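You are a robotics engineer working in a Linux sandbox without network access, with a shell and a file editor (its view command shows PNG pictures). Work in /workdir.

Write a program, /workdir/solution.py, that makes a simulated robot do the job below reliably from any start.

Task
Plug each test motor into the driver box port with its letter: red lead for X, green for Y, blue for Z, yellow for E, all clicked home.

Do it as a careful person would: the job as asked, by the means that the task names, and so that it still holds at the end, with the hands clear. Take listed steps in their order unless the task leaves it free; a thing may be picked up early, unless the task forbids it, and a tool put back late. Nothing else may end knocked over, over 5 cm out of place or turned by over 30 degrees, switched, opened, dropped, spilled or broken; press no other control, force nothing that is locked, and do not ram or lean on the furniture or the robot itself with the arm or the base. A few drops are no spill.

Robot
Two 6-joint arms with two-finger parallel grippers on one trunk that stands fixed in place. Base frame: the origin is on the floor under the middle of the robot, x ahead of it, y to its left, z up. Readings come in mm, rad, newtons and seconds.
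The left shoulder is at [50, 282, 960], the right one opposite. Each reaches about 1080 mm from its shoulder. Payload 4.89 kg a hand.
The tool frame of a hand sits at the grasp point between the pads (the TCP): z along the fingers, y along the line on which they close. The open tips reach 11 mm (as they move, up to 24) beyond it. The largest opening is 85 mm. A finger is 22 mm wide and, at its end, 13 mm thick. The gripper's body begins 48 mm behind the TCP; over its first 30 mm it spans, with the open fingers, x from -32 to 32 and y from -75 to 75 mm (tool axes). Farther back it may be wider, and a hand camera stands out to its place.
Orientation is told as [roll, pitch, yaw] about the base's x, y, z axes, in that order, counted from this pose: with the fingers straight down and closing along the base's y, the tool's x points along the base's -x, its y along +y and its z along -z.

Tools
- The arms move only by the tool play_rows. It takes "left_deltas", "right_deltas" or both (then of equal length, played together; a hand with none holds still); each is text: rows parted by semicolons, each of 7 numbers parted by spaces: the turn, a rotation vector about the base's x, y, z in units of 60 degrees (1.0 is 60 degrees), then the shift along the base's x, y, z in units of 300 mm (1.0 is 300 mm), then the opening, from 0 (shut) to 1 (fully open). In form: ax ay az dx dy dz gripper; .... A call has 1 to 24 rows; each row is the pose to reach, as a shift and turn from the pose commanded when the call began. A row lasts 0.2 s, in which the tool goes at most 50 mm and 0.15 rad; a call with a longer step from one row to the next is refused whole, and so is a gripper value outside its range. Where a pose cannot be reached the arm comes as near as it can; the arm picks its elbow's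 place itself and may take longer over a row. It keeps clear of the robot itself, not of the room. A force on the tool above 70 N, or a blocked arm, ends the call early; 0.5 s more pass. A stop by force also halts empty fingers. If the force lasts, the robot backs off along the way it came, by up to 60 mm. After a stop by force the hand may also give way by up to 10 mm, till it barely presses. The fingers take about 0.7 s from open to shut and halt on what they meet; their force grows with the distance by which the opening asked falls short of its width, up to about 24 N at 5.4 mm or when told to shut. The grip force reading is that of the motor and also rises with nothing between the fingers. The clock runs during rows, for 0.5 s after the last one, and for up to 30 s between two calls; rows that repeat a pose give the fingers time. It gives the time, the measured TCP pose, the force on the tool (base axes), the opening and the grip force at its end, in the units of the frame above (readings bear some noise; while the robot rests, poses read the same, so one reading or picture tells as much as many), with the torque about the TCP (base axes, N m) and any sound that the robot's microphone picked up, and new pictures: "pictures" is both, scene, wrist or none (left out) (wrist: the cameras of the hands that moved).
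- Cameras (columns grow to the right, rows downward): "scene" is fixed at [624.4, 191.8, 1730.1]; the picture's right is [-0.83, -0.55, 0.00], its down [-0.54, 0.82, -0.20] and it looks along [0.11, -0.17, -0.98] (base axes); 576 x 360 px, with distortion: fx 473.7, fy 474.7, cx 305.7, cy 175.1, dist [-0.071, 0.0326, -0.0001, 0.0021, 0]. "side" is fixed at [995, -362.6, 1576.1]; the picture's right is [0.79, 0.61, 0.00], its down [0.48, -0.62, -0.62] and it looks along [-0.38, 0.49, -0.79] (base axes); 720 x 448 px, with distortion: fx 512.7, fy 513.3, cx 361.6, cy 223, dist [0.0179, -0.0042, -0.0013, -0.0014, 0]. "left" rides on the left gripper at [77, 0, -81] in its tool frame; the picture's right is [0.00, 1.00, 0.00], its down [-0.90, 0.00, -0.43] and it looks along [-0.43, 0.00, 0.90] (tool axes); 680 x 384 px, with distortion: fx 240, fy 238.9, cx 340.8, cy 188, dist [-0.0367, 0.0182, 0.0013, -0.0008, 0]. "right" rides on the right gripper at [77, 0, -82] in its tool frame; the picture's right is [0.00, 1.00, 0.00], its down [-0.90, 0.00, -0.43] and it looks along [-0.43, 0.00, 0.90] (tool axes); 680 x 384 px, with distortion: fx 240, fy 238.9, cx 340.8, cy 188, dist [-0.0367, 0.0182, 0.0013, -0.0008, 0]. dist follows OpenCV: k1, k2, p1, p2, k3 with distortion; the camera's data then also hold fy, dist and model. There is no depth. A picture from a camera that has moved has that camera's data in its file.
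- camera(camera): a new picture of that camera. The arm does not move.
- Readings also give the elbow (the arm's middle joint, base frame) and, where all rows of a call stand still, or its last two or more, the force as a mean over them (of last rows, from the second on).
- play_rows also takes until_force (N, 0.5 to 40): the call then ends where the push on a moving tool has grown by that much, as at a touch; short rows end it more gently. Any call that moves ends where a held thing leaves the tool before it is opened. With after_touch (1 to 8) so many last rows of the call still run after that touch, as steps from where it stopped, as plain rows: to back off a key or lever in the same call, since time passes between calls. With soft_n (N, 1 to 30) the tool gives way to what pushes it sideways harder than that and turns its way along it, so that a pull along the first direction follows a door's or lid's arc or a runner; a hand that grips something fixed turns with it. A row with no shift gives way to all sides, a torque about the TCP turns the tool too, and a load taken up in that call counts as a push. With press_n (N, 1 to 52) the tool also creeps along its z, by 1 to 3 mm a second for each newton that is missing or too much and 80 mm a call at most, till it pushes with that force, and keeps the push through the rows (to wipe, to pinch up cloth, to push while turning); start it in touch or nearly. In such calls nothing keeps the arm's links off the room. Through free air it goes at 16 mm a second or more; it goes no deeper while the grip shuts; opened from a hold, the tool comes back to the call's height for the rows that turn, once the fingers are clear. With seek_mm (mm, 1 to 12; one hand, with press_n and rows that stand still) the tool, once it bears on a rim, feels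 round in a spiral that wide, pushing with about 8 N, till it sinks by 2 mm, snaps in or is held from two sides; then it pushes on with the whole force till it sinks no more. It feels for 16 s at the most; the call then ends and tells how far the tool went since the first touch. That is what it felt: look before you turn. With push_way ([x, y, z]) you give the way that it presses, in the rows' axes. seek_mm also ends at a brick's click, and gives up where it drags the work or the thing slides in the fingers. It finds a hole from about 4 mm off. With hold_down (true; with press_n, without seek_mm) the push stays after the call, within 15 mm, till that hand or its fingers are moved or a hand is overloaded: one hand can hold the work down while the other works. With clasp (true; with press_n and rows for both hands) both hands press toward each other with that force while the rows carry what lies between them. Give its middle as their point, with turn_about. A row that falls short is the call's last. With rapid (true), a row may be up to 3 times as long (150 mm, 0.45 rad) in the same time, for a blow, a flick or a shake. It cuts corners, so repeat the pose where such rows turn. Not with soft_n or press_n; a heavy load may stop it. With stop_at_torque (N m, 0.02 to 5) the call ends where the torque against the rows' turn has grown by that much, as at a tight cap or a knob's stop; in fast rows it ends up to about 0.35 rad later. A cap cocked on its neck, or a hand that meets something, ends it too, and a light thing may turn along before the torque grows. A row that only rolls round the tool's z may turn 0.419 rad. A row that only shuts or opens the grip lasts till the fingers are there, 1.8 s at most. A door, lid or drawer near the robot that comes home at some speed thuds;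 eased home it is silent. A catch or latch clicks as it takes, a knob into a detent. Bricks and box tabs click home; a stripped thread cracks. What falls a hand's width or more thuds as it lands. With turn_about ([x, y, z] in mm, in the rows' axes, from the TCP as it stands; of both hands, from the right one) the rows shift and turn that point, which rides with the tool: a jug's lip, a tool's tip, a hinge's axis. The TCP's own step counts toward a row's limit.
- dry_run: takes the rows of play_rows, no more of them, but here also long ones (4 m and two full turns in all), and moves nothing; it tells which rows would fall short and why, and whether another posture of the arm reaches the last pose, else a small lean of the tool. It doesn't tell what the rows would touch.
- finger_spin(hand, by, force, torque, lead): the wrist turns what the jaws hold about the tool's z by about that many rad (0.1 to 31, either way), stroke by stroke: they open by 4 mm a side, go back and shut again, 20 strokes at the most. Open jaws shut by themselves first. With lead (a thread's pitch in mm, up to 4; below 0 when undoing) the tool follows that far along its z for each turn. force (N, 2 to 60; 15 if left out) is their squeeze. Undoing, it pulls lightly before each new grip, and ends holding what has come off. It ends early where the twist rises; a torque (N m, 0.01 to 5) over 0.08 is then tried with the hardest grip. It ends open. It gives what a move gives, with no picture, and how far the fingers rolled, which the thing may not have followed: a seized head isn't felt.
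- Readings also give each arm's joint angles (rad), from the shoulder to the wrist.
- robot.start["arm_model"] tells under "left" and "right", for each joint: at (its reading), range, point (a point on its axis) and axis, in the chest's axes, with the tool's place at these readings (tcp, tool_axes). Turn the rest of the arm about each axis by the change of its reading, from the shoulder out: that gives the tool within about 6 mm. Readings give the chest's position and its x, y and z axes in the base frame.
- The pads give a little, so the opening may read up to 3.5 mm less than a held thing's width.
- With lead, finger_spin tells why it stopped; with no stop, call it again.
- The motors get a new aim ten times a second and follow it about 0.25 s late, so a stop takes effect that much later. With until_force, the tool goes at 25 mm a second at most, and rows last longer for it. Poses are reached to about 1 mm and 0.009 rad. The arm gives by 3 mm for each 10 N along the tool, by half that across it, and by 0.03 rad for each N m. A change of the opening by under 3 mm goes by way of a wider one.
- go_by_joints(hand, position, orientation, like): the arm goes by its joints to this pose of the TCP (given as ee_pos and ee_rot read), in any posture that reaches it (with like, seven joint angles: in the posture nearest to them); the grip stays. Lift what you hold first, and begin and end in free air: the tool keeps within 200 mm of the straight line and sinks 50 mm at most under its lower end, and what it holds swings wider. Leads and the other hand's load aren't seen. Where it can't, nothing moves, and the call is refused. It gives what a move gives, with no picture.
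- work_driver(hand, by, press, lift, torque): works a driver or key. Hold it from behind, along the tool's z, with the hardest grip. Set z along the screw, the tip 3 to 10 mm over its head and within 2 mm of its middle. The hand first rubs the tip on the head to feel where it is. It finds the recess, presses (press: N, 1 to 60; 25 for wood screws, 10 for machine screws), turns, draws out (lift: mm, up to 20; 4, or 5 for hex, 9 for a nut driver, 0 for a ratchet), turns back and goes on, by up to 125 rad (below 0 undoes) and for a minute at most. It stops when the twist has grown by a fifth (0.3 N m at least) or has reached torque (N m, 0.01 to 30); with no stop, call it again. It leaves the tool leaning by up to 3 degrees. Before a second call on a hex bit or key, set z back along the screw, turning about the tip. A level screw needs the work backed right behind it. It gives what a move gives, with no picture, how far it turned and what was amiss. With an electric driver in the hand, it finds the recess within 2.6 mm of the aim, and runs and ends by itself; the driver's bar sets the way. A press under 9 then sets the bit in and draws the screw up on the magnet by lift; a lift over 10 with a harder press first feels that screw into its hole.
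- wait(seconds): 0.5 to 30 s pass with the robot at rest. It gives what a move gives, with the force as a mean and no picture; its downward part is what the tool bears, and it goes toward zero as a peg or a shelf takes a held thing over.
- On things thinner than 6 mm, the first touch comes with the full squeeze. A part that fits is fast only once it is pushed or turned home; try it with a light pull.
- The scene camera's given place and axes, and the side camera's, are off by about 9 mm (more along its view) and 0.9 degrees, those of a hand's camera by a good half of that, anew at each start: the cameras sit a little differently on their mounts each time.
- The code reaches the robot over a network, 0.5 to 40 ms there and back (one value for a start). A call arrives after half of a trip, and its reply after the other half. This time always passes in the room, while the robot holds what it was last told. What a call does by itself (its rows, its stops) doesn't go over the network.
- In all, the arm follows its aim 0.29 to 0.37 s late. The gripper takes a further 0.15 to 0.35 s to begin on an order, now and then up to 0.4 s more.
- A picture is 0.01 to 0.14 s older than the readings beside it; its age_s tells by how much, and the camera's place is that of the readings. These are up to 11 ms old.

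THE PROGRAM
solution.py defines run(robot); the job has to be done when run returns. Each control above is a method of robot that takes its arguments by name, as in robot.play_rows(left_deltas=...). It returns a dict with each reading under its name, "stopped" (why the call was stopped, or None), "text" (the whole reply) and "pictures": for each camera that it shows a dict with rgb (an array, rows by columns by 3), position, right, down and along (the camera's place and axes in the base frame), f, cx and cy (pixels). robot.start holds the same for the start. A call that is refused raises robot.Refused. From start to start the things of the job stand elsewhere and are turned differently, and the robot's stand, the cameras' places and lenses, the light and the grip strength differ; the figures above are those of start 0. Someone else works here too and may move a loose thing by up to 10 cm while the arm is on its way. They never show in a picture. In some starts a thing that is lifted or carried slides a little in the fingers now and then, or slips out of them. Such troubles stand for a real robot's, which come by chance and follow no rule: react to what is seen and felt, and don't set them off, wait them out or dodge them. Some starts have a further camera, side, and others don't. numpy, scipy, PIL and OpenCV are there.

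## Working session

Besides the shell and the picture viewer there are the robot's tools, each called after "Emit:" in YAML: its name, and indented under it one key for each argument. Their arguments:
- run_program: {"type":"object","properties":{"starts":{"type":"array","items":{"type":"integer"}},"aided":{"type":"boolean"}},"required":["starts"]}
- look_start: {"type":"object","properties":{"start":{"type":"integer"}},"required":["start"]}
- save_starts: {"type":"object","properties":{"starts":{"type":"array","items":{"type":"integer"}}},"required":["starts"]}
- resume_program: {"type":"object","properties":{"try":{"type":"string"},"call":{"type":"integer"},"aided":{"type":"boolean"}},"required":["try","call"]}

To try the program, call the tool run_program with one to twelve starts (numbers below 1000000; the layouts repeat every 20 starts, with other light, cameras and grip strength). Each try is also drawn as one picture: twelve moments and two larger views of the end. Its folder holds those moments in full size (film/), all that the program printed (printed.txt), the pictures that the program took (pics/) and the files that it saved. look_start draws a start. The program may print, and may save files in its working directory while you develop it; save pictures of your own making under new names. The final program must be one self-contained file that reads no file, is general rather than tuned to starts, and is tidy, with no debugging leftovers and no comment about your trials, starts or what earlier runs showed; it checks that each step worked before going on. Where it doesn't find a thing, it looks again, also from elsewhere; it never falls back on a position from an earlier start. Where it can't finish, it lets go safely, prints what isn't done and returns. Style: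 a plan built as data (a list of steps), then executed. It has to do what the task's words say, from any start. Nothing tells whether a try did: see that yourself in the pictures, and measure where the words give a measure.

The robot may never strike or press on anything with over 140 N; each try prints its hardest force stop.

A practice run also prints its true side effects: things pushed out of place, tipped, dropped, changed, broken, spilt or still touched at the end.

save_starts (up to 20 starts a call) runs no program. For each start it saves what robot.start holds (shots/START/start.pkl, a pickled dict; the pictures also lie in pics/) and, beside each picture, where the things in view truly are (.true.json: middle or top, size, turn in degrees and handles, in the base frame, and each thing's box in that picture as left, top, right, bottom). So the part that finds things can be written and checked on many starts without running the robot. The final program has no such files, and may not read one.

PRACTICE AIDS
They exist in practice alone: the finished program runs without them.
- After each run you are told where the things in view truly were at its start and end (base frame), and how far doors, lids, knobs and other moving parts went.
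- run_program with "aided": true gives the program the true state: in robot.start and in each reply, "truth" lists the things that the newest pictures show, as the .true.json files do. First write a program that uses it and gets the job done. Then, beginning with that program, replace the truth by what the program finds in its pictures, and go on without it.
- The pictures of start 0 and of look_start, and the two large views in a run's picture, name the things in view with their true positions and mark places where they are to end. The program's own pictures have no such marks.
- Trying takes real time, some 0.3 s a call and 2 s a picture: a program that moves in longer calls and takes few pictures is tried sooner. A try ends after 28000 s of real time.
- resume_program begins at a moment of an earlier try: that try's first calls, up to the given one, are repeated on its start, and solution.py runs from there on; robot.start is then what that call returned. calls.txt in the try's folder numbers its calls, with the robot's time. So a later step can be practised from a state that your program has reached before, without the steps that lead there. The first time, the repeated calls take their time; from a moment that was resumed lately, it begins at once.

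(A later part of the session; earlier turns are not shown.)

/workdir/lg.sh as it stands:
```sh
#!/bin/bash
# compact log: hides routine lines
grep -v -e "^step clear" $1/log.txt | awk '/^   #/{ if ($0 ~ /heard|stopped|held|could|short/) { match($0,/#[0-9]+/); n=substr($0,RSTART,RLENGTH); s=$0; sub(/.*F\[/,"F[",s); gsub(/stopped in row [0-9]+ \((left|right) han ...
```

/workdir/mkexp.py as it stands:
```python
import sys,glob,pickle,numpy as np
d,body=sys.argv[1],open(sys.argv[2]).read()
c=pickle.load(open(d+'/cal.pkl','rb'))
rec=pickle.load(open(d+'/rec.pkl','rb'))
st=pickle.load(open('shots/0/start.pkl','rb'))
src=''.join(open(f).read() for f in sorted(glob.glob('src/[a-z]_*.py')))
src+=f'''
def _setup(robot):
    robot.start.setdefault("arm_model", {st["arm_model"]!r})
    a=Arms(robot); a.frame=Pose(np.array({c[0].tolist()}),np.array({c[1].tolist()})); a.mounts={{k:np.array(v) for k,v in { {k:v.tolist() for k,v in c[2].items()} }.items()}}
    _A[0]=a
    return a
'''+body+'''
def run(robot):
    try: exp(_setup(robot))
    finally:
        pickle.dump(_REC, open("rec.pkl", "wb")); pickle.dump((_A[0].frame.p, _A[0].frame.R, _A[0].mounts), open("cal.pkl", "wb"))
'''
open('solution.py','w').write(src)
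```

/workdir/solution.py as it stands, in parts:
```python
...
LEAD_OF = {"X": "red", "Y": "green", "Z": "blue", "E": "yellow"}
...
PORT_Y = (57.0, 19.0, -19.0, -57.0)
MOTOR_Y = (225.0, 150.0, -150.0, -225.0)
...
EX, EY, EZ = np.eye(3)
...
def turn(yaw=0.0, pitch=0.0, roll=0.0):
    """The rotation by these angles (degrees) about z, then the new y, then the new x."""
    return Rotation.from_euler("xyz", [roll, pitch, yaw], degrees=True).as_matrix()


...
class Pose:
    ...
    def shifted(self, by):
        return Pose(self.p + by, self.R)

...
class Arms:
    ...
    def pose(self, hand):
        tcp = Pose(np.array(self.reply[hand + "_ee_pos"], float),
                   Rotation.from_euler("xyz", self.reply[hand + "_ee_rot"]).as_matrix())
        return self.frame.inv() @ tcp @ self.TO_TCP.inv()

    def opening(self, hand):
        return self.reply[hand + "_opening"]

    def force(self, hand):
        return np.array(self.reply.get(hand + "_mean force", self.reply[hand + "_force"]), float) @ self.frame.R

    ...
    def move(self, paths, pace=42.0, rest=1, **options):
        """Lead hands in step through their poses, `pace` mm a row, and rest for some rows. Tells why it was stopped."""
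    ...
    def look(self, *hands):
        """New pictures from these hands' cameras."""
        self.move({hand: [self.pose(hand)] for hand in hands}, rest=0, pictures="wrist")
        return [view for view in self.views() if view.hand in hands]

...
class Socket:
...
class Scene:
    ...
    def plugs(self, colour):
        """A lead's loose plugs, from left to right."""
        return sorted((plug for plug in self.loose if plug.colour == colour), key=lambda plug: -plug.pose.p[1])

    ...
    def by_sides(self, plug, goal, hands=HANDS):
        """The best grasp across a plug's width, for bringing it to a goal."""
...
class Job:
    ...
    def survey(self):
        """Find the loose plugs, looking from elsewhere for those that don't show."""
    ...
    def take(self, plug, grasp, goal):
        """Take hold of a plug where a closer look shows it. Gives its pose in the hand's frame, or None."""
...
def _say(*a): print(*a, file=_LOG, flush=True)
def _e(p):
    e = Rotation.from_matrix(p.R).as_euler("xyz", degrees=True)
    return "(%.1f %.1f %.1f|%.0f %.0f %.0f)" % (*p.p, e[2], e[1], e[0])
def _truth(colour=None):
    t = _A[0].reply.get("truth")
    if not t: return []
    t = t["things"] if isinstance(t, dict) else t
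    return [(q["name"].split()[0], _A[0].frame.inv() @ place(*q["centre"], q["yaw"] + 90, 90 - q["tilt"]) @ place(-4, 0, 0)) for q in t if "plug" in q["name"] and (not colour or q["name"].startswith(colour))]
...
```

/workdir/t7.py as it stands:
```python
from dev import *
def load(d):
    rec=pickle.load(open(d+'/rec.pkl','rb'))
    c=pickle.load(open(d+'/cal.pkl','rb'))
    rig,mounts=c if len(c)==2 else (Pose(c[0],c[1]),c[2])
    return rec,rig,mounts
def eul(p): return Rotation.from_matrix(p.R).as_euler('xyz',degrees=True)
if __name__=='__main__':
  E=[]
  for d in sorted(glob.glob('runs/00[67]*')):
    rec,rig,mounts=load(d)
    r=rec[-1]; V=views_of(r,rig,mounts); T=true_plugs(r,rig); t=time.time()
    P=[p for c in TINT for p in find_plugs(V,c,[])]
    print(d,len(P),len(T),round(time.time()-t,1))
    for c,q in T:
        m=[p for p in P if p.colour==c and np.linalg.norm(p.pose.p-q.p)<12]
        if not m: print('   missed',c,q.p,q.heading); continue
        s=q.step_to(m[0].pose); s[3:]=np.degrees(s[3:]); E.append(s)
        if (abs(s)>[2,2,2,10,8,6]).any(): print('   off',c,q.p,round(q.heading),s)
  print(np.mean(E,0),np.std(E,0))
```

Emit:
resume_program:
  try: "010_start87"
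  call: 45
  aided: true

```text
start 87: the program ran to its end; ended at 131 s after 17 calls; force stops 2, the hardest at 72 N; side effects: yellow lead b is still touched; picture: runs/011_start87/film.png
truly, at the start (base frame, mm): red motor lead middle [788.0, 253.0, 742.0]; red plug middle [823.0, 440.0, 746.0], turned -11.0 degrees; red plug middle [768.0, 64.0, 746.0], turned 179.0 degrees; green motor lead middle [747.0, 16.0, 742.0]; green plug middle [719.0, 204.0, 746.0], turned 6.0 degrees; green plug middle [777.0, -172.0, 746.0], turned -171.0 degrees; blue motor lead middle [705.0, 194.0, 742.0]; blue plug middle [681.0, 382.0, 746.0], turned 7.0 degrees; blue plug middle [729.0, 5.0, 746.0], turned -173.0 degrees; yellow motor lead middle [797.0, 1.0, 744.0]; yellow plug middle [764.0, 186.0, 746.0], turned 10.0 degrees; yellow plug middle [853.0, -174.0, 749.0], turned -169.0 degrees; flank rib middle [687.0, -253.0, 778.0], turned -90.0 degrees; loin rib middle [687.0, -345.0, 773.0], turned -90.0 degrees; chest rib middle [799.0, -253.0, 781.0], turned -90.0 degrees; dinosaur spine middle [743.0, -375.0, 772.0], turned -90.0 degrees
truly, at the end (base frame, mm): red motor lead middle [788.0, 253.0, 742.0]; red plug middle [823.0, 440.0, 746.0], turned -11.0 degrees; red plug middle [768.0, 64.0, 746.0], turned 179.0 degrees; green motor lead middle [660.0, 75.0, 742.0]; green plug middle [671.0, 265.0, 746.0], turned -3.0 degrees; green plug middle [645.0, -114.0, 746.0], turned 173.0 degrees; blue motor lead middle [646.0, 192.0, 742.0]; blue plug middle [681.0, 379.0, 746.0], turned -12.0 degrees; blue plug middle [625.0, 3.0, 746.0], turned 178.0 degrees; yellow motor lead middle [793.0, -4.0, 744.0]; yellow plug middle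 [772.0, 183.0, 748.0], turned -2.0 degrees; yellow plug middle [831.0, -171.0, 752.0], turned 152.0 degrees; chest rib middle [799.0, -253.0, 781.0], turned -90.0 degrees; neck frill middle [855.0, -257.0, 780.0], turned -90.0 degrees; flank rib middle [687.0, -253.0, 778.0], turned -90.0 degrees; large tail bone middle [799.0, -343.0, 769.0], turned -90.0 degrees
```

```bash
cd /workdir && cut -c1-200 runs/011_start87/log.txt | sed 's/stopped in row//'
```

```text
   #1 113.1 r(12.6 -286.9 8.6|-80 -13 1) off [ 1.  -0.2  1.1] F[ 3.3 -2.2  1.3] o16.3   
   true ['(-64.1 61.5 8.4|87 1 0)', '(12.8 -290.8 8.5|-79 -12 0)'] [-0.14, -0.1, -0.03]
   #2 114.5 r(11.0 -286.9 8.4|-79 -12 1) off [ 1.4 -0.3  1.9] F[ 8.2 -2.7  4.2] o16.3   
   true ['(-64.0 60.5 8.4|88 0 0)', '(11.8 -290.8 8.5|-79 -12 0)'] [-0.1, -0.22, -0.13]
   #3 115.7 r(10.4 -286.7 8.7|-79 -13 1) off [ 2.8 -0.   3.1] F[12.4 -4.7  7. ] o16.3   
   true ['(-65.0 60.5 8.4|88 0 0)', '(10.8 -289.8 8.5|-79 -12 0)'] [-0.17, -0.37, -0.12]
   #4 116.5 r(10.1 -286.6 8.7|-79 -13 1) off [-0.3  0.1 -0. ] F[11.6 -4.7  7.1] o16.3 {'pictures': 'wrist'}  
   true ['(-64.9 60.5 8.4|89 1 0)', '(10.8 -289.8 8.5|-79 -12 0)']
   #5 117.8 r(9.1 -286.8 8.4|-79 -13 1) off [ 3.5 -0.2  2.8] F[17.6 -1.6 12. ] o16.3   
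   true ['(-64.9 60.5 8.4|89 1 0)', '(9.8 -290.8 8.5|-79 -12 0)'] [-0.07, -0.52, -0.16]
   #6 119.0 r(6.5 -287.0 8.3|-80 -13 1) off [ 2.9 -0.3  2.7] F[25.7 -2.8 14.5] o16.3   
   true ['(-64.9 59.5 8.4|89 1 0)', '(6.9 -290.8 8.5|-80 -12 0)'] [-0.1, -0.69, -0.29]
   #7 120.2 r(4.8 -286.6 8.5|-79 -13 1) off [ 3.2 -0.   2.9] F[33.5 -3.5 18. ] o16.3   
   true ['(-64.9 59.5 8.4|89 0 0)', '(5.8 -290.8 8.5|-79 -12 0)'] [-0.08, -0.8, 0.0]
   #8 121.0 r(4.2 -286.6 8.5|-79 -13 1) off [-0.5  0.1 -0. ] F[31.7 -3.8 18.4] o16.3 {'pictures': 'wrist'}  
   true ['(-65.9 59.5 8.4|89 1 0)', '(4.8 -290.8 8.5|-79 -12 0)']
   #9 122.2 r(2.6 -286.7 8.2|-79 -12 1) off [ 3.  -0.   2.7] F[40.1 -2.9 19. ] o16.3   
   true ['(-66.0 59.5 8.4|88 1 -0)', '(3.8 -290.8 8.6|-79 -11 0)'] [-0.13, -1.01, 0.12]
   #10 123.5 r(0.2 -286.7 8.0|-79 -12 1) off [ 2.6 -0.   2.5] F[48.1 -2.2 22.1] o16.3   
   true ['(-66.0 59.5 8.4|88 1 -0)', '(0.8 -290.8 8.5|-79 -12 0)'] [-0.12, -1.12, 0.3]
   #11 124.7 r(-1.6 -286.4 8.1|-79 -13 1) off [2.8 0.3 2.5] F[54.5 -3.4 24.7] o16.3   
   true ['(-66.0 59.5 8.4|88 1 -0)', '(-0.2 -289.8 8.5|-79 -12 0)'] [-0.17, -1.25, 0.35]
   #12 125.5 r(-1.9 -286.2 8.2|-79 -13 1) off [-0.4  0.2  0.1] F[52.3 -3.3 25.3] o16.3 {'pictures': 'wrist'}  
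   true ['(-66.0 59.5 8.4|88 1 -0)', '(-1.3 -289.8 8.5|-78 -12 0)']
   #13 126.7 r(-3.6 -286.3 7.8|-79 -12 1) off [2.8 0.3 2.3] F[57.7 -2.  27.7] o16.3   
   true ['(-66.0 59.5 8.4|88 1 -0)', '(-2.2 -290.8 8.5|-79 -12 0)'] [-0.18, -1.29, 0.48]
   #14 127.7 r(3.6 -287.2 8.9|-80 -12 2) off [12.  -0.5  3.3] F[63.8 -2.3 31. ] o16.3   3 (right hand): the force on the tool passed its limit at 72 N (the readings are from after the ['
   true ['(-66.0 59.5 8.4|88 1 -0)', '(4.8 -291.8 9.6|-79 -11 0)'] [-0.16, -0.59, -0.02]
   #15 128.9 r(-2.9 -287.5 9.9|-79 -13 2) off [ 7.5 -0.9  4.4] F[43.9  0.6  0.1] o16.4   ['stops so far: 1, the hardest at 72 N']
   true ['(-66.0 59.5 8.4|88 1 -0)', '(-1.3 -291.8 9.5|-77 -13 0)'] [-0.23, -1.12, 0.37]
   #16 129.7 r(-3.1 -287.2 10.4|-79 -13 2) off [-0.2  0.3  0.5] F[43.6  1.1  0. ] o16.4 {'pictures': 'wrist'}  ['stops so far: 1, the hardest at 72 N']
   true ['(-66.0 59.5 8.4|88 1 -0)', '(-1.3 -291.9 10.4|-77 -14 -0)']
   #17 131.5 r(-11.0 -280.6 19.6|-80 -12 2) off [ 1.4  6.  14.1] F[45.3  5.5 18.1] o0.0   3 (right hand): the force on the tool passed its limit at 70 N (the readings are from after the 
   true ['(-66.0 59.5 8.4|88 1 -0)', '(-5.7 -287.4 10.8|-118 -23 0)'] [-0.04, 0.01, 0.02]
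```

```bash
cd /workdir && ls runs | tr '\n' ' '; for d in runs/*start27 runs/*start47 runs/*start67; do echo; echo $d; tail -2 $d/printed.txt; grep -n -i "yellow\| y(" $d/log.txt | cut -c1-220 | head -12; done
```

```text
002_start0 003_start0 004_start0 005_start6 006_start21 006_start22 006_start24 006_start27 007_start40 007_start43 007_start46 007_start47 007_start48 007_start56 008_start63 008_start64 008_start66 009_start60 009_start61 009_start62 009_start66 009_start67 009_start68 009_start70 009_start71 009_start73 009_start75 009_start76 009_start79 010_start80 010_start81 010_start82 010_start86 010_start87 010_start88 010_start90 010_start91 010_start93 010_start95 010_start96 010_start99 011_start87 
runs/006_start27

runs/007_start47
pair [828.2 119.1 748.7]
None None None None (array([837.4, 119.5, 739.8]), np.float64(0.14)) ['X', 'Y', 'Z', 'E', 'Y', 'E', 'X', 'Z']

runs/009_start67
Not done: no plug is clicked home in port Z, port E, motor E.
7:survey [] r(-15.5 317.4 5.1|80 -0 -1) r(-69.9 -51.3 6.3|-88 3 3) g(-61.8 -288.3 6.0|-83 -2 -1) g(-118.2 79.8 6.9|96 2 0) b(-109.1 -110.3 6.5|-83 -1 1) b(-156.4 258.9 6.5|99 -1 1) y(14.0 -289.3 9.6|-78 -5 -1) y(-73.4 62
13: closer yellow (14.0 -289.3 9.6|-78 -5 -1) -> (14.1 -288.4 9.7|-79 -0 -0) true (14.0 -289.9 8.1|-79 -11 -0) 1.00 0.83
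19: in hand yellow (13.8 -288.4 9.7|-80 0 0) -> (14.1 -289.7 9.5|-80 -2 0) true (14.1 -289.9 8.1|-80 -11 0) rel (2.6 0.1 1.6|-0 11 -0)
24:survey [] r(-15.5 317.2 4.9|80 -1 -1) r(-70.1 -51.4 6.1|-89 3 3) g(-61.7 -289.0 5.1|-83 -1 -1) g(-118.3 79.8 6.7|96 2 -0) b(-109.2 -110.4 5.7|-83 0 -0) b(-156.5 258.8 6.5|99 -2 1) y(8.9 -289.8 12.8|-86 -6 -1) y(-73.4 
27: closer yellow (8.9 -289.8 12.8|-86 -6 -1) -> (10.1 -289.0 13.0|-86 1 -0) true (9.9 -290.0 10.4|-93 -21 0) 1.00 0.92
35:survey [] r(-15.6 316.8 5.2|79 -1 -0) r(-70.1 -51.4 6.6|-88 2 2) g(-61.9 -288.1 6.1|-83 -1 -1) g(-118.2 79.6 7.1|95 3 -0) b(-109.2 -110.2 6.8|-83 -0 1) b(-156.4 258.3 6.7|99 -1 2) y(10.0 -289.8 12.0|-84 -5 -1) y(-73.4
38: closer yellow (10.0 -289.8 12.0|-84 -5 -1) -> (9.5 -290.0 11.7|-78 -3 0) true (11.6 -290.9 9.7|-88 -17 0) 1.00 1.00
46:survey [] r(-15.4 317.4 4.8|79 -0 0) r(-69.8 -51.6 5.7|-89 3 2) g(-61.6 -289.0 5.3|-84 -1 -1) g(-118.1 79.7 6.6|96 3 -0) b(-109.1 -110.4 6.4|-83 2 1) b(-156.4 259.0 6.3|99 -1 2) y(12.3 -291.0 10.2|-81 -4 -1) y(-73.2 6
58:survey [] r(-15.4 317.3 4.8|80 -2 -0) r(-69.8 -51.4 6.2|-91 2 2) g(-61.8 -288.3 6.1|-83 -1 -1) g(-118.3 79.6 7.0|96 3 -0) b(-109.2 -110.2 6.9|-83 0 0) b(-156.5 258.5 6.9|99 -1 2) y(11.8 -290.4 10.8|-81 -5 -1) y(-75.3 
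70:survey [] r(-15.6 316.7 5.5|79 -0 -0) r(-69.5 -51.4 6.3|-90 2 1) g(-61.6 -288.7 5.4|-84 -1 -1) g(-118.3 79.6 7.1|96 2 -0) b(-109.1 -110.3 6.4|-83 2 -0) b(-156.3 258.7 6.5|99 -2 1) y(11.6 -290.8 10.2|-82 -5 -1) y(-78.7
82:survey [] r(-15.6 317.3 4.9|80 -1 -0) r(-70.4 -51.1 6.7|-88 3 2) g(-61.9 -288.2 6.0|-83 -1 -1) g(-118.4 79.8 7.1|96 2 -0) b(-109.3 -110.1 6.7|-83 2 1) b(-156.6 258.6 6.9|99 -1 2) y(11.1 -290.3 10.8|-82 -4 -1) y(-79.5 
94:survey [] r(-15.3 317.4 4.8|80 -0 -0) r(-69.7 -51.5 6.5|-91 3 1) g(-61.9 -288.3 6.0|-84 -1 -1) g(-118.1 79.6 6.7|95 3 -0) b(-109.1 -110.3 6.4|-83 0 0) b(-156.4 258.8 6.3|99 -1 2) y(11.1 -290.3 10.8|-82 -5 -1) y(-80.9 grep: runs/007_start47/log.txt: No such file or directory
```

```bash
cd /workdir && cat > e1.py <<'E'
def exp(a):
    h='right'; a.grip[h]=0
    def tr(): a.look(h); _say('   true',[ _e(t[1]) for t in _truth('yellow')])
    def press(way,n,rows=24):
        a.move({h:[a.pose(h)]},rest=rows-1,press_n=n,push_way=list(a.frame.R@np.array(way,float)/np.linalg.norm(way)))
    _say('lengthwise')
    p=a.pose(h)
    for k in range(3): press([0,-1,0],30); tr()
    _say('diag')
    for k in range(3): press([-1,-1,0],30); tr()
    _say('side')
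    for k in range(4): press([-1,0,0],30); tr()
    _say('up')
    for k in range(2): press([-1,-0.3,1],25); tr()
E
python mkexp.py runs/010_start87 e1.py; python -c "import ast;ast.parse(open('solution.py').read())"
```

```text
(no output)
```

Emit:
resume_program:
  try: "010_start87"
  call: 45
  aided: true

```text
start 87: the program ran to its end; ended at 183 s after 24 calls; force stops 0; side effects: none; picture: runs/012_start87/film.png
truly, at the start (base frame, mm): red motor lead middle [788.0, 253.0, 742.0]; red plug middle [823.0, 440.0, 746.0], turned -11.0 degrees; red plug middle [768.0, 64.0, 746.0], turned 179.0 degrees; green motor lead middle [747.0, 16.0, 742.0]; green plug middle [719.0, 204.0, 746.0], turned 6.0 degrees; green plug middle [777.0, -172.0, 746.0], turned -171.0 degrees; blue motor lead middle [705.0, 194.0, 742.0]; blue plug middle [681.0, 382.0, 746.0], turned 7.0 degrees; blue plug middle [729.0, 5.0, 746.0], turned -173.0 degrees; yellow motor lead middle [797.0, 1.0, 744.0]; yellow plug middle [764.0, 186.0, 746.0], turned 10.0 degrees; yellow plug middle [853.0, -174.0, 749.0], turned -169.0 degrees; flank rib middle [687.0, -253.0, 778.0], turned -90.0 degrees; loin rib middle [687.0, -345.0, 773.0], turned -90.0 degrees; chest rib middle [799.0, -253.0, 781.0], turned -90.0 degrees; dinosaur spine middle [743.0, -375.0, 772.0], turned -90.0 degrees
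truly, at the end (base frame, mm): red motor lead middle [788.0, 253.0, 742.0]; red plug middle [823.0, 440.0, 746.0], turned -11.0 degrees; red plug middle [768.0, 64.0, 746.0], turned 179.0 degrees; green motor lead middle [660.0, 75.0, 742.0]; green plug middle [671.0, 265.0, 746.0], turned -3.0 degrees; green plug middle [645.0, -114.0, 746.0], turned 173.0 degrees; blue motor lead middle [646.0, 192.0, 742.0]; blue plug middle [681.0, 379.0, 746.0], turned -12.0 degrees; blue plug middle [625.0, 3.0, 746.0], turned 178.0 degrees; yellow motor lead middle [794.0, -3.0, 744.0]; yellow plug middle [773.0, 183.0, 748.0], turned -1.0 degrees; yellow plug middle [849.0, -176.0, 750.0], turned -179.0 degrees; chest rib middle [799.0, -253.0, 781.0], turned -90.0 degrees; neck frill middle [855.0, -257.0, 780.0], turned -90.0 degrees; flank rib middle [687.0, -253.0, 778.0], turned -90.0 degrees; large tail bone middle [799.0, -343.0, 769.0], turned -90.0 degrees
```

```bash
cd /workdir && cut -c1-260 runs/012_start87/log.txt | sed 's/stopped in row//'
```

```text
lengthwise
   #1 117.3 r(12.6 -296.0 8.4|-79 -10 1) off [-1.  -9.4 -0.2] F[ 0.7 25.7  0. ] o16.3 {'press_n': 30}  
   #2 118.1 r(12.6 -296.0 8.4|-79 -10 1) off [0. 0. 0.] F[ 1.2 30.9  0.1] o16.3 {'pictures': 'wrist'}  
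   true ['(-64.1 61.5 8.4|87 0 0)', '(13.8 -299.8 8.7|-79 -10 0)']
   #3 123.5 r(12.4 -296.0 8.4|-79 -10 1) off [-0.2  0.   0. ] F[ 1.2 30.   0.1] o16.3 {'press_n': 30}  
   #4 124.4 r(12.4 -296.0 8.4|-79 -10 1) off [0. 0. 0.] F[ 1.5 30.6 -0.1] o16.3 {'pictures': 'wrist'}  
   true ['(-64.1 60.5 8.4|87 1 0)', '(12.8 -299.8 8.7|-79 -10 0)']
   #5 129.8 r(12.5 -296.0 8.4|-79 -10 1) off [ 0.1 -0.   0. ] F[ 1.3 30.2 -0. ] o16.3 {'press_n': 30}  
   #6 130.6 r(12.5 -296.0 8.4|-79 -10 1) off [0. 0. 0.] F[ 1.3 30.7 -0.1] o16.3 {'pictures': 'wrist'}  
   true ['(-64.1 60.5 8.4|87 1 0)', '(12.8 -299.8 8.7|-79 -10 0)']
diag
   #7 136.1 r(10.9 -296.1 8.2|-79 -10 1) off [-1.6 -0.1 -0.2] F[ 5.9 35.3  0. ] o16.3 {'press_n': 30}  
   #8 136.9 r(10.9 -296.1 8.2|-79 -10 1) off [0. 0. 0.] F[ 6.  36.4 -0.2] o16.3 {'pictures': 'wrist'}  
   true ['(-64.0 60.5 8.4|88 0 0)', '(11.8 -299.8 7.7|-79 -9 0)']
   #9 142.3 r(10.9 -296.1 8.2|-79 -10 1) off [0. 0. 0.] F[ 6.  35.9 -0.1] o16.3 {'press_n': 30}  
   #10 143.1 r(10.9 -296.1 8.2|-79 -10 1) off [0. 0. 0.] F[ 5.7 36.   0.1] o16.3 {'pictures': 'wrist'}  
   true ['(-64.0 60.5 8.4|88 0 0)', '(11.8 -299.8 7.7|-79 -9 0)']
   #11 148.6 r(10.9 -296.1 8.2|-79 -10 1) off [0. 0. 0.] F[ 5.8 35.9 -0.1] o16.3 {'press_n': 30}  
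   #12 149.4 r(10.9 -296.1 8.2|-79 -10 1) off [0. 0. 0.] F[ 5.8 35.8  0. ] o16.3 {'pictures': 'wrist'}  
   true ['(-64.0 60.5 8.4|88 0 0)', '(11.8 -299.8 7.7|-79 -9 0)']
side
   #13 154.8 r(3.8 -297.5 10.2|-79 -11 3) off [-7.1 -1.4  2.1] F[26.1 37.1 -0.8] o16.5 {'press_n': 30}  
   #14 155.6 r(3.6 -297.8 10.4|-79 -11 3) off [-0.2 -0.2  0.2] F[30.1 35.  -5.3] o16.5 {'pictures': 'wrist'}  
   true ['(-65.0 60.5 8.4|88 0 0)', '(4.7 -299.8 9.6|-78 -11 0)']
   #15 161.1 r(3.3 -298.5 11.5|-80 -11 3) off [-0.3 -0.8  1.1] F[29.8 34.4 -5.6] o16.5 {'press_n': 30}  
   #16 161.9 r(3.2 -298.6 11.6|-80 -11 3) off [-0.1 -0.1  0.1] F[29.5 32.5 -3.8] o16.5 {'pictures': 'wrist'}  
   true ['(-64.9 60.5 8.4|89 0 0)', '(3.7 -299.8 9.5|-78 -12 0)']
   #17 167.4 r(3.1 -299.8 12.4|-80 -11 3) off [-0.  -1.1  0.8] F[29.6 31.4 -3.2] o16.5 {'press_n': 30}  
   #18 168.2 r(2.7 -299.9 12.6|-80 -11 3) off [-0.4 -0.1  0.2] F[31.1 30.6 -1.8] o16.9 {'pictures': 'wrist'}  
   true ['(-64.9 60.5 8.4|89 0 0)', '(3.7 -299.8 10.5|-78 -13 0)']
   #19 173.7 r(2.8 -300.7 13.5|-80 -11 3) off [ 0.1 -0.9  0.9] F[29.8 29.8 -1.4] o16.3 {'press_n': 30}  
   #20 174.5 r(2.7 -300.9 13.6|-80 -11 3) off [-0.1 -0.2  0.1] F[28.  27.9  0.4] o16.7 {'pictures': 'wrist'}  
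   true ['(-64.9 59.5 8.4|89 0 0)', '(3.7 -299.9 11.3|-77 -15 0)']
up
   #21 176.1 r(-6.1 -313.7 14.2|-80 -12 1) off [ -8.7 -12.8   0.6] F[20.2 20.   4.8] o0.0 {'press_n': 25}  6 (right hand): the held thing left the tool; the commanded pose is now the measured one 
   #22 176.9 r(-6.1 -313.7 14.2|-80 -12 1) off [-0.  0. -0.] F[-1.  -2.8  1.9] o0.0 {'pictures': 'wrist'}  
   true ['(-64.9 59.5 8.4|89 1 0)', '(10.6 -289.9 10.9|-90 -21 0)']
   #23 182.3 r(-61.1 -329.5 69.3|-80 -12 1) off [-54.9 -15.9  55.1] F[-0.3 -0.2  0. ] o0.0 {'press_n': 25}  
   #24 183.1 r(-61.1 -329.6 69.3|-80 -12 1) off [-0. -0. -0.] F[ 0.1  0.  -0.2] o0.0 {'pictures': 'wrist'}  
   true ['(-64.9 59.5 8.4|89 0 0)', '(10.5 -291.8 9.3|-89 -16 0)']
```

```bash
cd /workdir && cat > e1.py <<'E'
def exp(a):
    h='right'
    socks=[Socket(n+' '+l,LEAD_OF[l],y) for n,ys,ls in (('port',PORT_Y,'XYZE'),('motor',MOTOR_Y,'YEXZ')) for y,l in zip(ys,ls)]
    j=Job(a,socks); j.survey()
    plug=j.scene.plugs('yellow')[0]
    g=j.scene.by_sides(plug,plug.pose,[h]); held=j.take(plug,g,plug.pose)
    def tr(): a.look(h); _say('   true',[ _e(t[1]) for t in _truth('yellow')])
    def press(way,n,rows=24):
        a.move({h:[a.pose(h)]},rest=rows-1,press_n=n,push_way=list(a.frame.R@np.array(way,float)/np.linalg.norm(way)))
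    A=np.array([2,-245,0.]); d=np.array([-0.45,-0.1,0.89]); d/=np.linalg.norm(d)
    R=turn(-100,-20)
    a.move({h:[a.pose(h).shifted(60*EZ),Pose(A+d*270,R)]},pace=25)
    a.move({h:[Pose(A+d*370,R)]},pace=4,until_force=8); tr()
    for n in (20,30,40,50,52):
        press(d,n,12); tr()
        if a.opening(h)<10 or np.linalg.norm(a.force(h))<8: break
E
python mkexp.py runs/010_start87 e1.py; python -c "import ast;ast.parse(open('solution.py').read())"
```

```text
(no output)
```

Emit:
resume_program:
  try: "010_start87"
  call: 116
  aided: true

```text
start 87: the program crashed; ended at 287 s after 1 calls; force stops 1, the hardest at 92 N; side effects: none; picture: runs/013_start87/film.png
truly, at the start (base frame, mm): red motor lead middle [788.0, 253.0, 742.0]; red plug middle [823.0, 440.0, 746.0], turned -11.0 degrees; red plug middle [768.0, 64.0, 746.0], turned 179.0 degrees; green motor lead middle [747.0, 16.0, 742.0]; green plug middle [719.0, 204.0, 746.0], turned 6.0 degrees; green plug middle [777.0, -172.0, 746.0], turned -171.0 degrees; blue motor lead middle [705.0, 194.0, 742.0]; blue plug middle [681.0, 382.0, 746.0], turned 7.0 degrees; blue plug middle [729.0, 5.0, 746.0], turned -173.0 degrees; yellow motor lead middle [797.0, 1.0, 744.0]; yellow plug middle [764.0, 186.0, 746.0], turned 10.0 degrees; yellow plug middle [853.0, -174.0, 749.0], turned -169.0 degrees; flank rib middle [687.0, -253.0, 778.0], turned -90.0 degrees; loin rib middle [687.0, -345.0, 773.0], turned -90.0 degrees; chest rib middle [799.0, -253.0, 781.0], turned -90.0 degrees; dinosaur spine middle [743.0, -375.0, 772.0], turned -90.0 degrees
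truly, at the end (base frame, mm): red motor lead middle [786.0, 252.0, 742.0]; red plug middle [822.0, 439.0, 746.0], turned -11.0 degrees; red plug middle [768.0, 63.0, 746.0], turned -179.0 degrees; green motor lead middle [661.0, 75.0, 742.0]; green plug middle [672.0, 265.0, 746.0], turned -3.0 degrees; green plug middle [645.0, -114.0, 746.0], turned 174.0 degrees; blue motor lead middle [646.0, 192.0, 742.0]; blue plug middle [681.0, 379.0, 746.0], turned -12.0 degrees; blue plug middle [625.0, 3.0, 746.0], turned 178.0 degrees; yellow motor lead middle [817.0, 4.0, 744.0]; yellow plug middle [810.0, 193.0, 746.0], turned 2.0 degrees; yellow plug middle [843.0, -175.0, 750.0], turned 171.0 degrees; flank rib middle [687.0, -253.0, 778.0], turned -90.0 degrees; chest rib middle [799.0, -253.0, 781.0], turned -90.0 degrees; neck frill middle [855.0, -257.0, 780.0], turned -90.0 degrees; loin rib middle [687.0, -345.0, 773.0], turned -90.0 degrees
Traceback (most recent call last):
  File "solution.py", line 1419, in run
    try: exp(_setup(robot))
         ~~~^^^^^^^^^^^^^^^
  File "solution.py", line 1406, in exp
    g=j.scene.by_sides(plug,plug.pose,[h]); held=j.take(plug,g,plug.pose)
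                                                 ~~~~~~^^^^^^^^^^^^^^^^^^
  File "solution.py", line 1172, in take
    if not self.look_closer(plug, grasp):
           ~~~~~~~~~~~~~~~~^^^^^^^^^^^^^
  File "solution.py", line 1147, in look_closer
    views, lying = [self.hover(grasp)], levelled(plug.pose)
                    ~~~~~~~~~~^^^^^^^
  File "solution.py", line 1138, in hover
    arms, above = self.arms, grasp.pose.shifted(48 * EZ)
                             ^^^^^^^^^^
AttributeError: 'NoneType' object has no attribute 'pose'
```

```bash
cd /workdir && cut -c1-260 runs/013_start87/log.txt | sed 's/stopped in row//'
```

```text
   #1 287.1 l(-104.2 100.6 199.8|-0 0 -10) off [ 0.8  0.6 -0.2] F[ 0.6 -0.6  0.6] o22.3 r(-105.5 -101.7 200.6|-0 -0 10) off [-0.5 -1.7  0.6] F[-0.  -0.4 -0.1] o22.3 {'pictures': 'wrist'}  ['stops so far: 1, the hardest at 92 N']
survey  r(-15 316 5|80) r(-70 -53 7|-86) g(-166 141 6|84) g(-192 -231 6|-99) b(-159 255 7|80) b(-212 -113 7|-91) y(4 -291 12|-94) y(-32 71 6|180) []
  MISMATCH yellow (-27.7 69.4 6.4|92 0 0)
```

```bash
cd /workdir && sed -i "s/h='right'/h='left'/; s/d=np.array(\[-0.45,-0.1,0.89\])/d=np.array([-0.4,0.35,0.85])/; s/R=turn(-100,-20)/R=turn(100,-20)/; s/a.move({h:\[a.pose(h).shifted(60\*EZ),Pose(A+d\*270,R)\]},pace=25)/a.move({'right':[place(-260,-400,230)]}); a.move({h:[a.pose(h).shifted([0,-40,60]),Pose(A+d*270,R)]},pace=25)/" e1.py && python mkexp.py runs/010_start87 e1.py; python -c "import ast;ast.parse(open('solution.py').read())"
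```

```text
(no output)
```

Emit:
resume_program:
  try: "010_start87"
  call: 38
  aided: true

```text
start 87: the program ran to its end; ended at 135 s after 18 calls; force stops 0; side effects: none; picture: runs/014_start87/film.png
truly, at the start (base frame, mm): red motor lead middle [788.0, 253.0, 742.0]; red plug middle [823.0, 440.0, 746.0], turned -11.0 degrees; red plug middle [768.0, 64.0, 746.0], turned 179.0 degrees; green motor lead middle [747.0, 16.0, 742.0]; green plug middle [719.0, 204.0, 746.0], turned 6.0 degrees; green plug middle [777.0, -172.0, 746.0], turned -171.0 degrees; blue motor lead middle [705.0, 194.0, 742.0]; blue plug middle [681.0, 382.0, 746.0], turned 7.0 degrees; blue plug middle [729.0, 5.0, 746.0], turned -173.0 degrees; yellow motor lead middle [797.0, 1.0, 744.0]; yellow plug middle [764.0, 186.0, 746.0], turned 10.0 degrees; yellow plug middle [853.0, -174.0, 749.0], turned -169.0 degrees; flank rib middle [687.0, -253.0, 778.0], turned -90.0 degrees; loin rib middle [687.0, -345.0, 773.0], turned -90.0 degrees; chest rib middle [799.0, -253.0, 781.0], turned -90.0 degrees; dinosaur spine middle [743.0, -375.0, 772.0], turned -90.0 degrees
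truly, at the end (base frame, mm): red motor lead middle [788.0, 253.0, 742.0]; red plug middle [823.0, 440.0, 746.0], turned -11.0 degrees; red plug middle [768.0, 64.0, 746.0], turned 179.0 degrees; green motor lead middle [660.0, 75.0, 742.0]; green plug middle [671.0, 265.0, 746.0], turned -3.0 degrees; green plug middle [645.0, -114.0, 746.0], turned 173.0 degrees; blue motor lead middle [646.0, 192.0, 742.0]; blue plug middle [681.0, 379.0, 746.0], turned -12.0 degrees; blue plug middle [625.0, 3.0, 746.0], turned 178.0 degrees; yellow motor lead middle [732.0, -46.0, 748.0]; yellow plug middle [607.0, 92.0, 748.0], turned 22.0 degrees; yellow plug middle [851.0, -174.0, 750.0], turned -174.0 degrees; flank rib middle [687.0, -253.0, 778.0], turned -90.0 degrees; loin rib middle [687.0, -345.0, 773.0], turned -90.0 degrees; small tail bone middle [687.0, -417.0, 767.0], turned -90.0 degrees; dinosaur spine middle [743.0, -375.0, 772.0], turned -90.0 degrees
```

```bash
cd /workdir && cut -c1-260 runs/014_start87/log.txt | sed 's/stopped in row//'
```

```text
   #1 99.1 l(-104.0 100.0 199.8|-0 0 -10) off [ 1.   0.  -0.2] F[ 0.3 -0.1  0.4] o21.9 r(-104.7 -99.3 200.9|-0 -0 10) off [0.3 0.7 0.9] F[ 0.1 -0.2 -0.1] o21.9 {'pictures': 'wrist'}  
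survey  r(-15 318 5|80) r(-70 -52 6|-88) g(-168 141 6|85) g(-192 -231 6|-99) b(-159 255 6|79) b(-213 -113 7|-91) y(14 -289 10|-77) y(-73 62 7|100) ['r<y']
   #2 105.3 l(-73.6 61.4 55.1|99 -12 0) off [-0.5  0.7 -0.2] F[ 0.3 -0.3  0.7] o26.8 r(-190.3 -295.8 230.7|-0 0 -0) off [-0.3 -0.8  0.7] F[-0.7  0.5  0.2] o21.9   
   #3 106.1 l(-73.6 61.4 55.2|99 -12 0) off [0.  0.  0.1] F[-0.1  0.3 -0. ] o26.8 {'pictures': 'wrist'}  
 closer yellow (-73.3 62.2 6.7|100 2 0) -> (-74.0 62.8 6.3|100 1 -0) true (-73.2 62.6 6.6|100 3 0) 0.92 0.81
 sides ('left', '(-73.7 61.3 7.3|100 -12 -0)', 27.0, 1.16, None)
   #4 107.4 l(-74.1 61.3 28.8|100 -12 0) off [-0.4  0.  -0.5] F[-0.  -0.1  0.9] o26.8   
   #5 110.0 l(-73.6 61.2 7.8|100 -12 0) off [ 0.1 -0.1  0.5] F[ 0.3  0.4 -0.5] o26.8 {'until_force': 4.0}  
   #6 111.4 l(-73.6 61.2 7.8|100 -12 -0) off [-0. -0. -0.] F[-0.  -0.1  0.1] o15.7   
   #7 112.9 r(-261.7 -399.7 230.1|-0 0 0) off [-1.7  0.3  0.1] F[0.4 0.7 0.1] o21.9   
   #8 116.3 l(-105.8 -150.6 228.5|100 -20 0) off [-0.1  0.2 -0.4] F[-0.1  0.  -0.2] o15.7   
   #9 119.9 l(-126.0 -132.9 271.6|100 -20 -0) off [ 19.6 -17.1 -42.1] F[ 1.4 -1.7 -4.3] o15.7 {'until_force': 8}  14 (left hand): the force on the tool changed by as much as was asked; the commanded pose now l 
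   #10 120.7 l(-125.4 -133.1 272.2|100 -20 -0) off [ 0.6 -0.2  0.6] F[ 2.  -1.3 -4.4] o15.7 {'pictures': 'wrist'}  
   true ['(-125.5 -131.3 272.0|100 -6 0)', '(12.2 -289.8 9.3|-84 -16 -0)']
   #11 123.8 l(-128.8 -129.8 276.9|100 -20 -0) off [-3.4  3.3  4.7] F[  6.1  -4.7 -13.5] o15.7 {'press_n': 20}  
   #12 124.8 l(-129.3 -129.6 279.1|100 -20 -0) off [-0.5  0.2  2.2] F[  7.4  -5.7 -16.4] o15.7 {'pictures': 'wrist'}  
   true ['(-129.5 -127.3 277.9|100 -7 0)', '(12.2 -289.8 9.3|-84 -16 -0)']
   #13 127.8 l(-130.1 -128.3 280.5|100 -20 0) off [-0.8  1.3  1.4] F[ 11.1  -8.5 -23.9] o15.7 {'press_n': 30}  
   #14 128.6 l(-130.2 -128.3 280.7|100 -20 0) off [-0.1  0.   0.2] F[ 11.1  -8.5 -24.6] o15.7 {'pictures': 'wrist'}  
   true ['(-130.4 -126.3 279.7|101 -9 -0)', '(12.2 -290.8 9.3|-84 -16 -0)']
   #15 131.7 l(-132.2 -126.2 284.7|100 -19 -0) off [-2.   2.1  4. ] F[ 14.7 -11.6 -31.8] o15.7 {'press_n': 40}  
   #16 132.5 l(-132.1 -126.2 284.7|100 -19 -0) off [ 0.1 -0.   0. ] F[ 15.3 -12.1 -33. ] o15.7 {'pictures': 'wrist'}  
   true ['(-132.4 -124.3 283.5|101 -12 -0)', '(12.2 -290.8 9.3|-84 -16 -0)']
   #17 134.1 l(-140.2 -120.4 307.9|100 -20 -0) off [-8.1  5.8 23.2] F[ 12.3 -10.5 -27.5] o0.1 {'press_n': 50}  6 (left hand): the held thing left the tool; the commanded pose is now the measured one ['heard: thud']
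   #18 134.9 l(-140.8 -120.1 308.5|100 -20 -0) off [-0.6  0.3  0.6] F[ 0.3 -0.2 -0.3] o0.1 {'pictures': 'wrist'}  
   true ['(-229.6 -30.8 9.6|112 18 0)', '(12.2 -289.9 9.2|-84 -17 -0)']
```

```bash
cd /workdir && grep -n -E "^   #(7|8|9|10|11|12) |closer" runs/010_start99/log.txt | head -8 | cut -c1-200; python top.py runs/010_start99 0 70; for s in 80 81 86 88 95 82 90 93; do echo "== $s $(grep -c '^survey' runs/010_start$s/log.txt) surveys, $(grep -c '^to ' runs/010_start$s/log.txt) moves, $(grep -c '^ touched' runs/010_start$s/log.txt) touches, $(grep -c '^ aim' runs/010_start$s/log.txt) aims"; ./lg.sh runs/010_start$s | grep -E "MISMATCH|pop|thud|left the|^ cable|^ ends|tip over|reach" | cut -c1-150; done
```

```text
9:   #7 31.8 l(-46.6 91.8 56.3|94 -20 -8) off [-0.4 -0.8  0.5] F[-0.8  0.   0.6] o26.8 r(-191.3 -295.7 230.3|-0 0 -0) off [-1.3 -0.7  0.3] F[ 0.4  0.4 -0.1] o4.4   
10:   #8 32.7 l(-46.5 92.0 56.5|94 -20 -8) off [0.1 0.2 0.2] F[ 0.1  0.  -0.1] o26.8 {'pictures': 'wrist'}  
11: closer yellow (-46.2 94.1 6.3|94 3 0) -> (-46.1 93.4 6.0|91 -1 -1) true (-46.4 93.7 5.2|95 0 0) 0.97 0.84
13:   #9 34.3 l(-45.7 92.3 29.1|91 -12 0) off [ 0.4  0.4 -0.2] F[ 0.1 -0.3 -0.8] o22.0   
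14:   #10 36.1 l(-46.3 91.4 19.9|91 -12 -0) off [-0.2 -0.5 12.6] F[-0.8  1.9  0.7] o21.6 {'until_force': 4.0} stopped in row 7 (left hand): the force on the tool changed by as much as was asked; the c
15:   #11 37.6 l(-46.2 91.5 20.2|91 -12 -0) off [0.1 0.1 0.3] F[-0.4  0.6  0.3] o21.9   
16:   #12 38.9 l(-56.2 92.5 84.4|91 -12 -0) off [ 0.1  1.  -0.8] F[ 0.3 -0.3  0.1] o21.9   
21: closer yellow (-8.9 -275.5 6.6|-83 2 -1) -> (-9.0 -275.5 6.3|-84 -0 -1) true (-9.4 -276.3 5.2|-84 0 0) 1.00 1.00
== 80 17 surveys, 6 moves, 9 touches, 9 aims
 ends ('right', '(-32.7 -162.1 9.3|2 0 0)', 32.0, 1.22, None)
 ends ('right', '(-15.7 -117.3 9.3|-3 -7 0)', 32.0, 1.86, None)
 ends ('left', '(-24.2 251.1 9.3|-6 0 0)', 32.0, 0.3, None)
  MISMATCH green (-177.6 143.1 5.7|88 0 0)
== 81 16 surveys, 6 moves, 8 touches, 8 aims
 ends ('right', '(-13.4 -182.6 9.3|2 -7 0)', 32.0, 2.7, None)
 ends ('left', '(-22.6 183.5 9.3|-9 0 0)', 32.0, 0.51, None)
   #120 F[0.  0.  0.4] o0.0  the held thing left the tool; the commanded pose is now the measured one 
== 86 15 surveys, 6 moves, 6 touches, 8 aims
 ends ('left', '(-12.7 238.3 9.3|-1 0 0)', 32.0, 2.56, None)
 ends ('right', '(-21.5 -126.5 9.3|11 0 0)', 32.0, 1.69, None)
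   #66 F[0.2 1.4 0.4] o0.0  the held thing left the tool; the commanded pose is now the measured one 
== 88 14 surveys, 5 moves, 8 touches, 8 aims
== 95 16 surveys, 7 moves, 7 touches, 8 aims
 ends ('left', '(-14.4 77.1 9.3|-10 -21 0)', 32.0, 4.15, None)
== 82 16 surveys, 6 moves, 7 touches, 8 aims
 ends ('right', '(-16.0 -136.6 9.3|1 0 0)', 32.0, 0.82, None)
 ends ('left', '(-38.7 233.2 9.3|0 0 0)', 32.0, 0.11, None)
== 90 18 surveys, 7 moves, 8 touches, 8 aims
 ends ('left', '(-27.9 101.7 9.3|-30 -7 0)', 32.0, 1.16, None)
 ends ('right', '(-12.5 -251.4 9.3|1 0 0)', 32.0, 2.62, None)
   #89 F[-0.1 -0.4  0. ] o0.0  the held thing left the tool; the commanded pose is now the measured one 
== 93 13 surveys, 4 moves, 8 touches, 8 aims
 ends ('right', '(-18.0 -246.0 9.3|3 0 0)', 32.0, 0.45, None)
```

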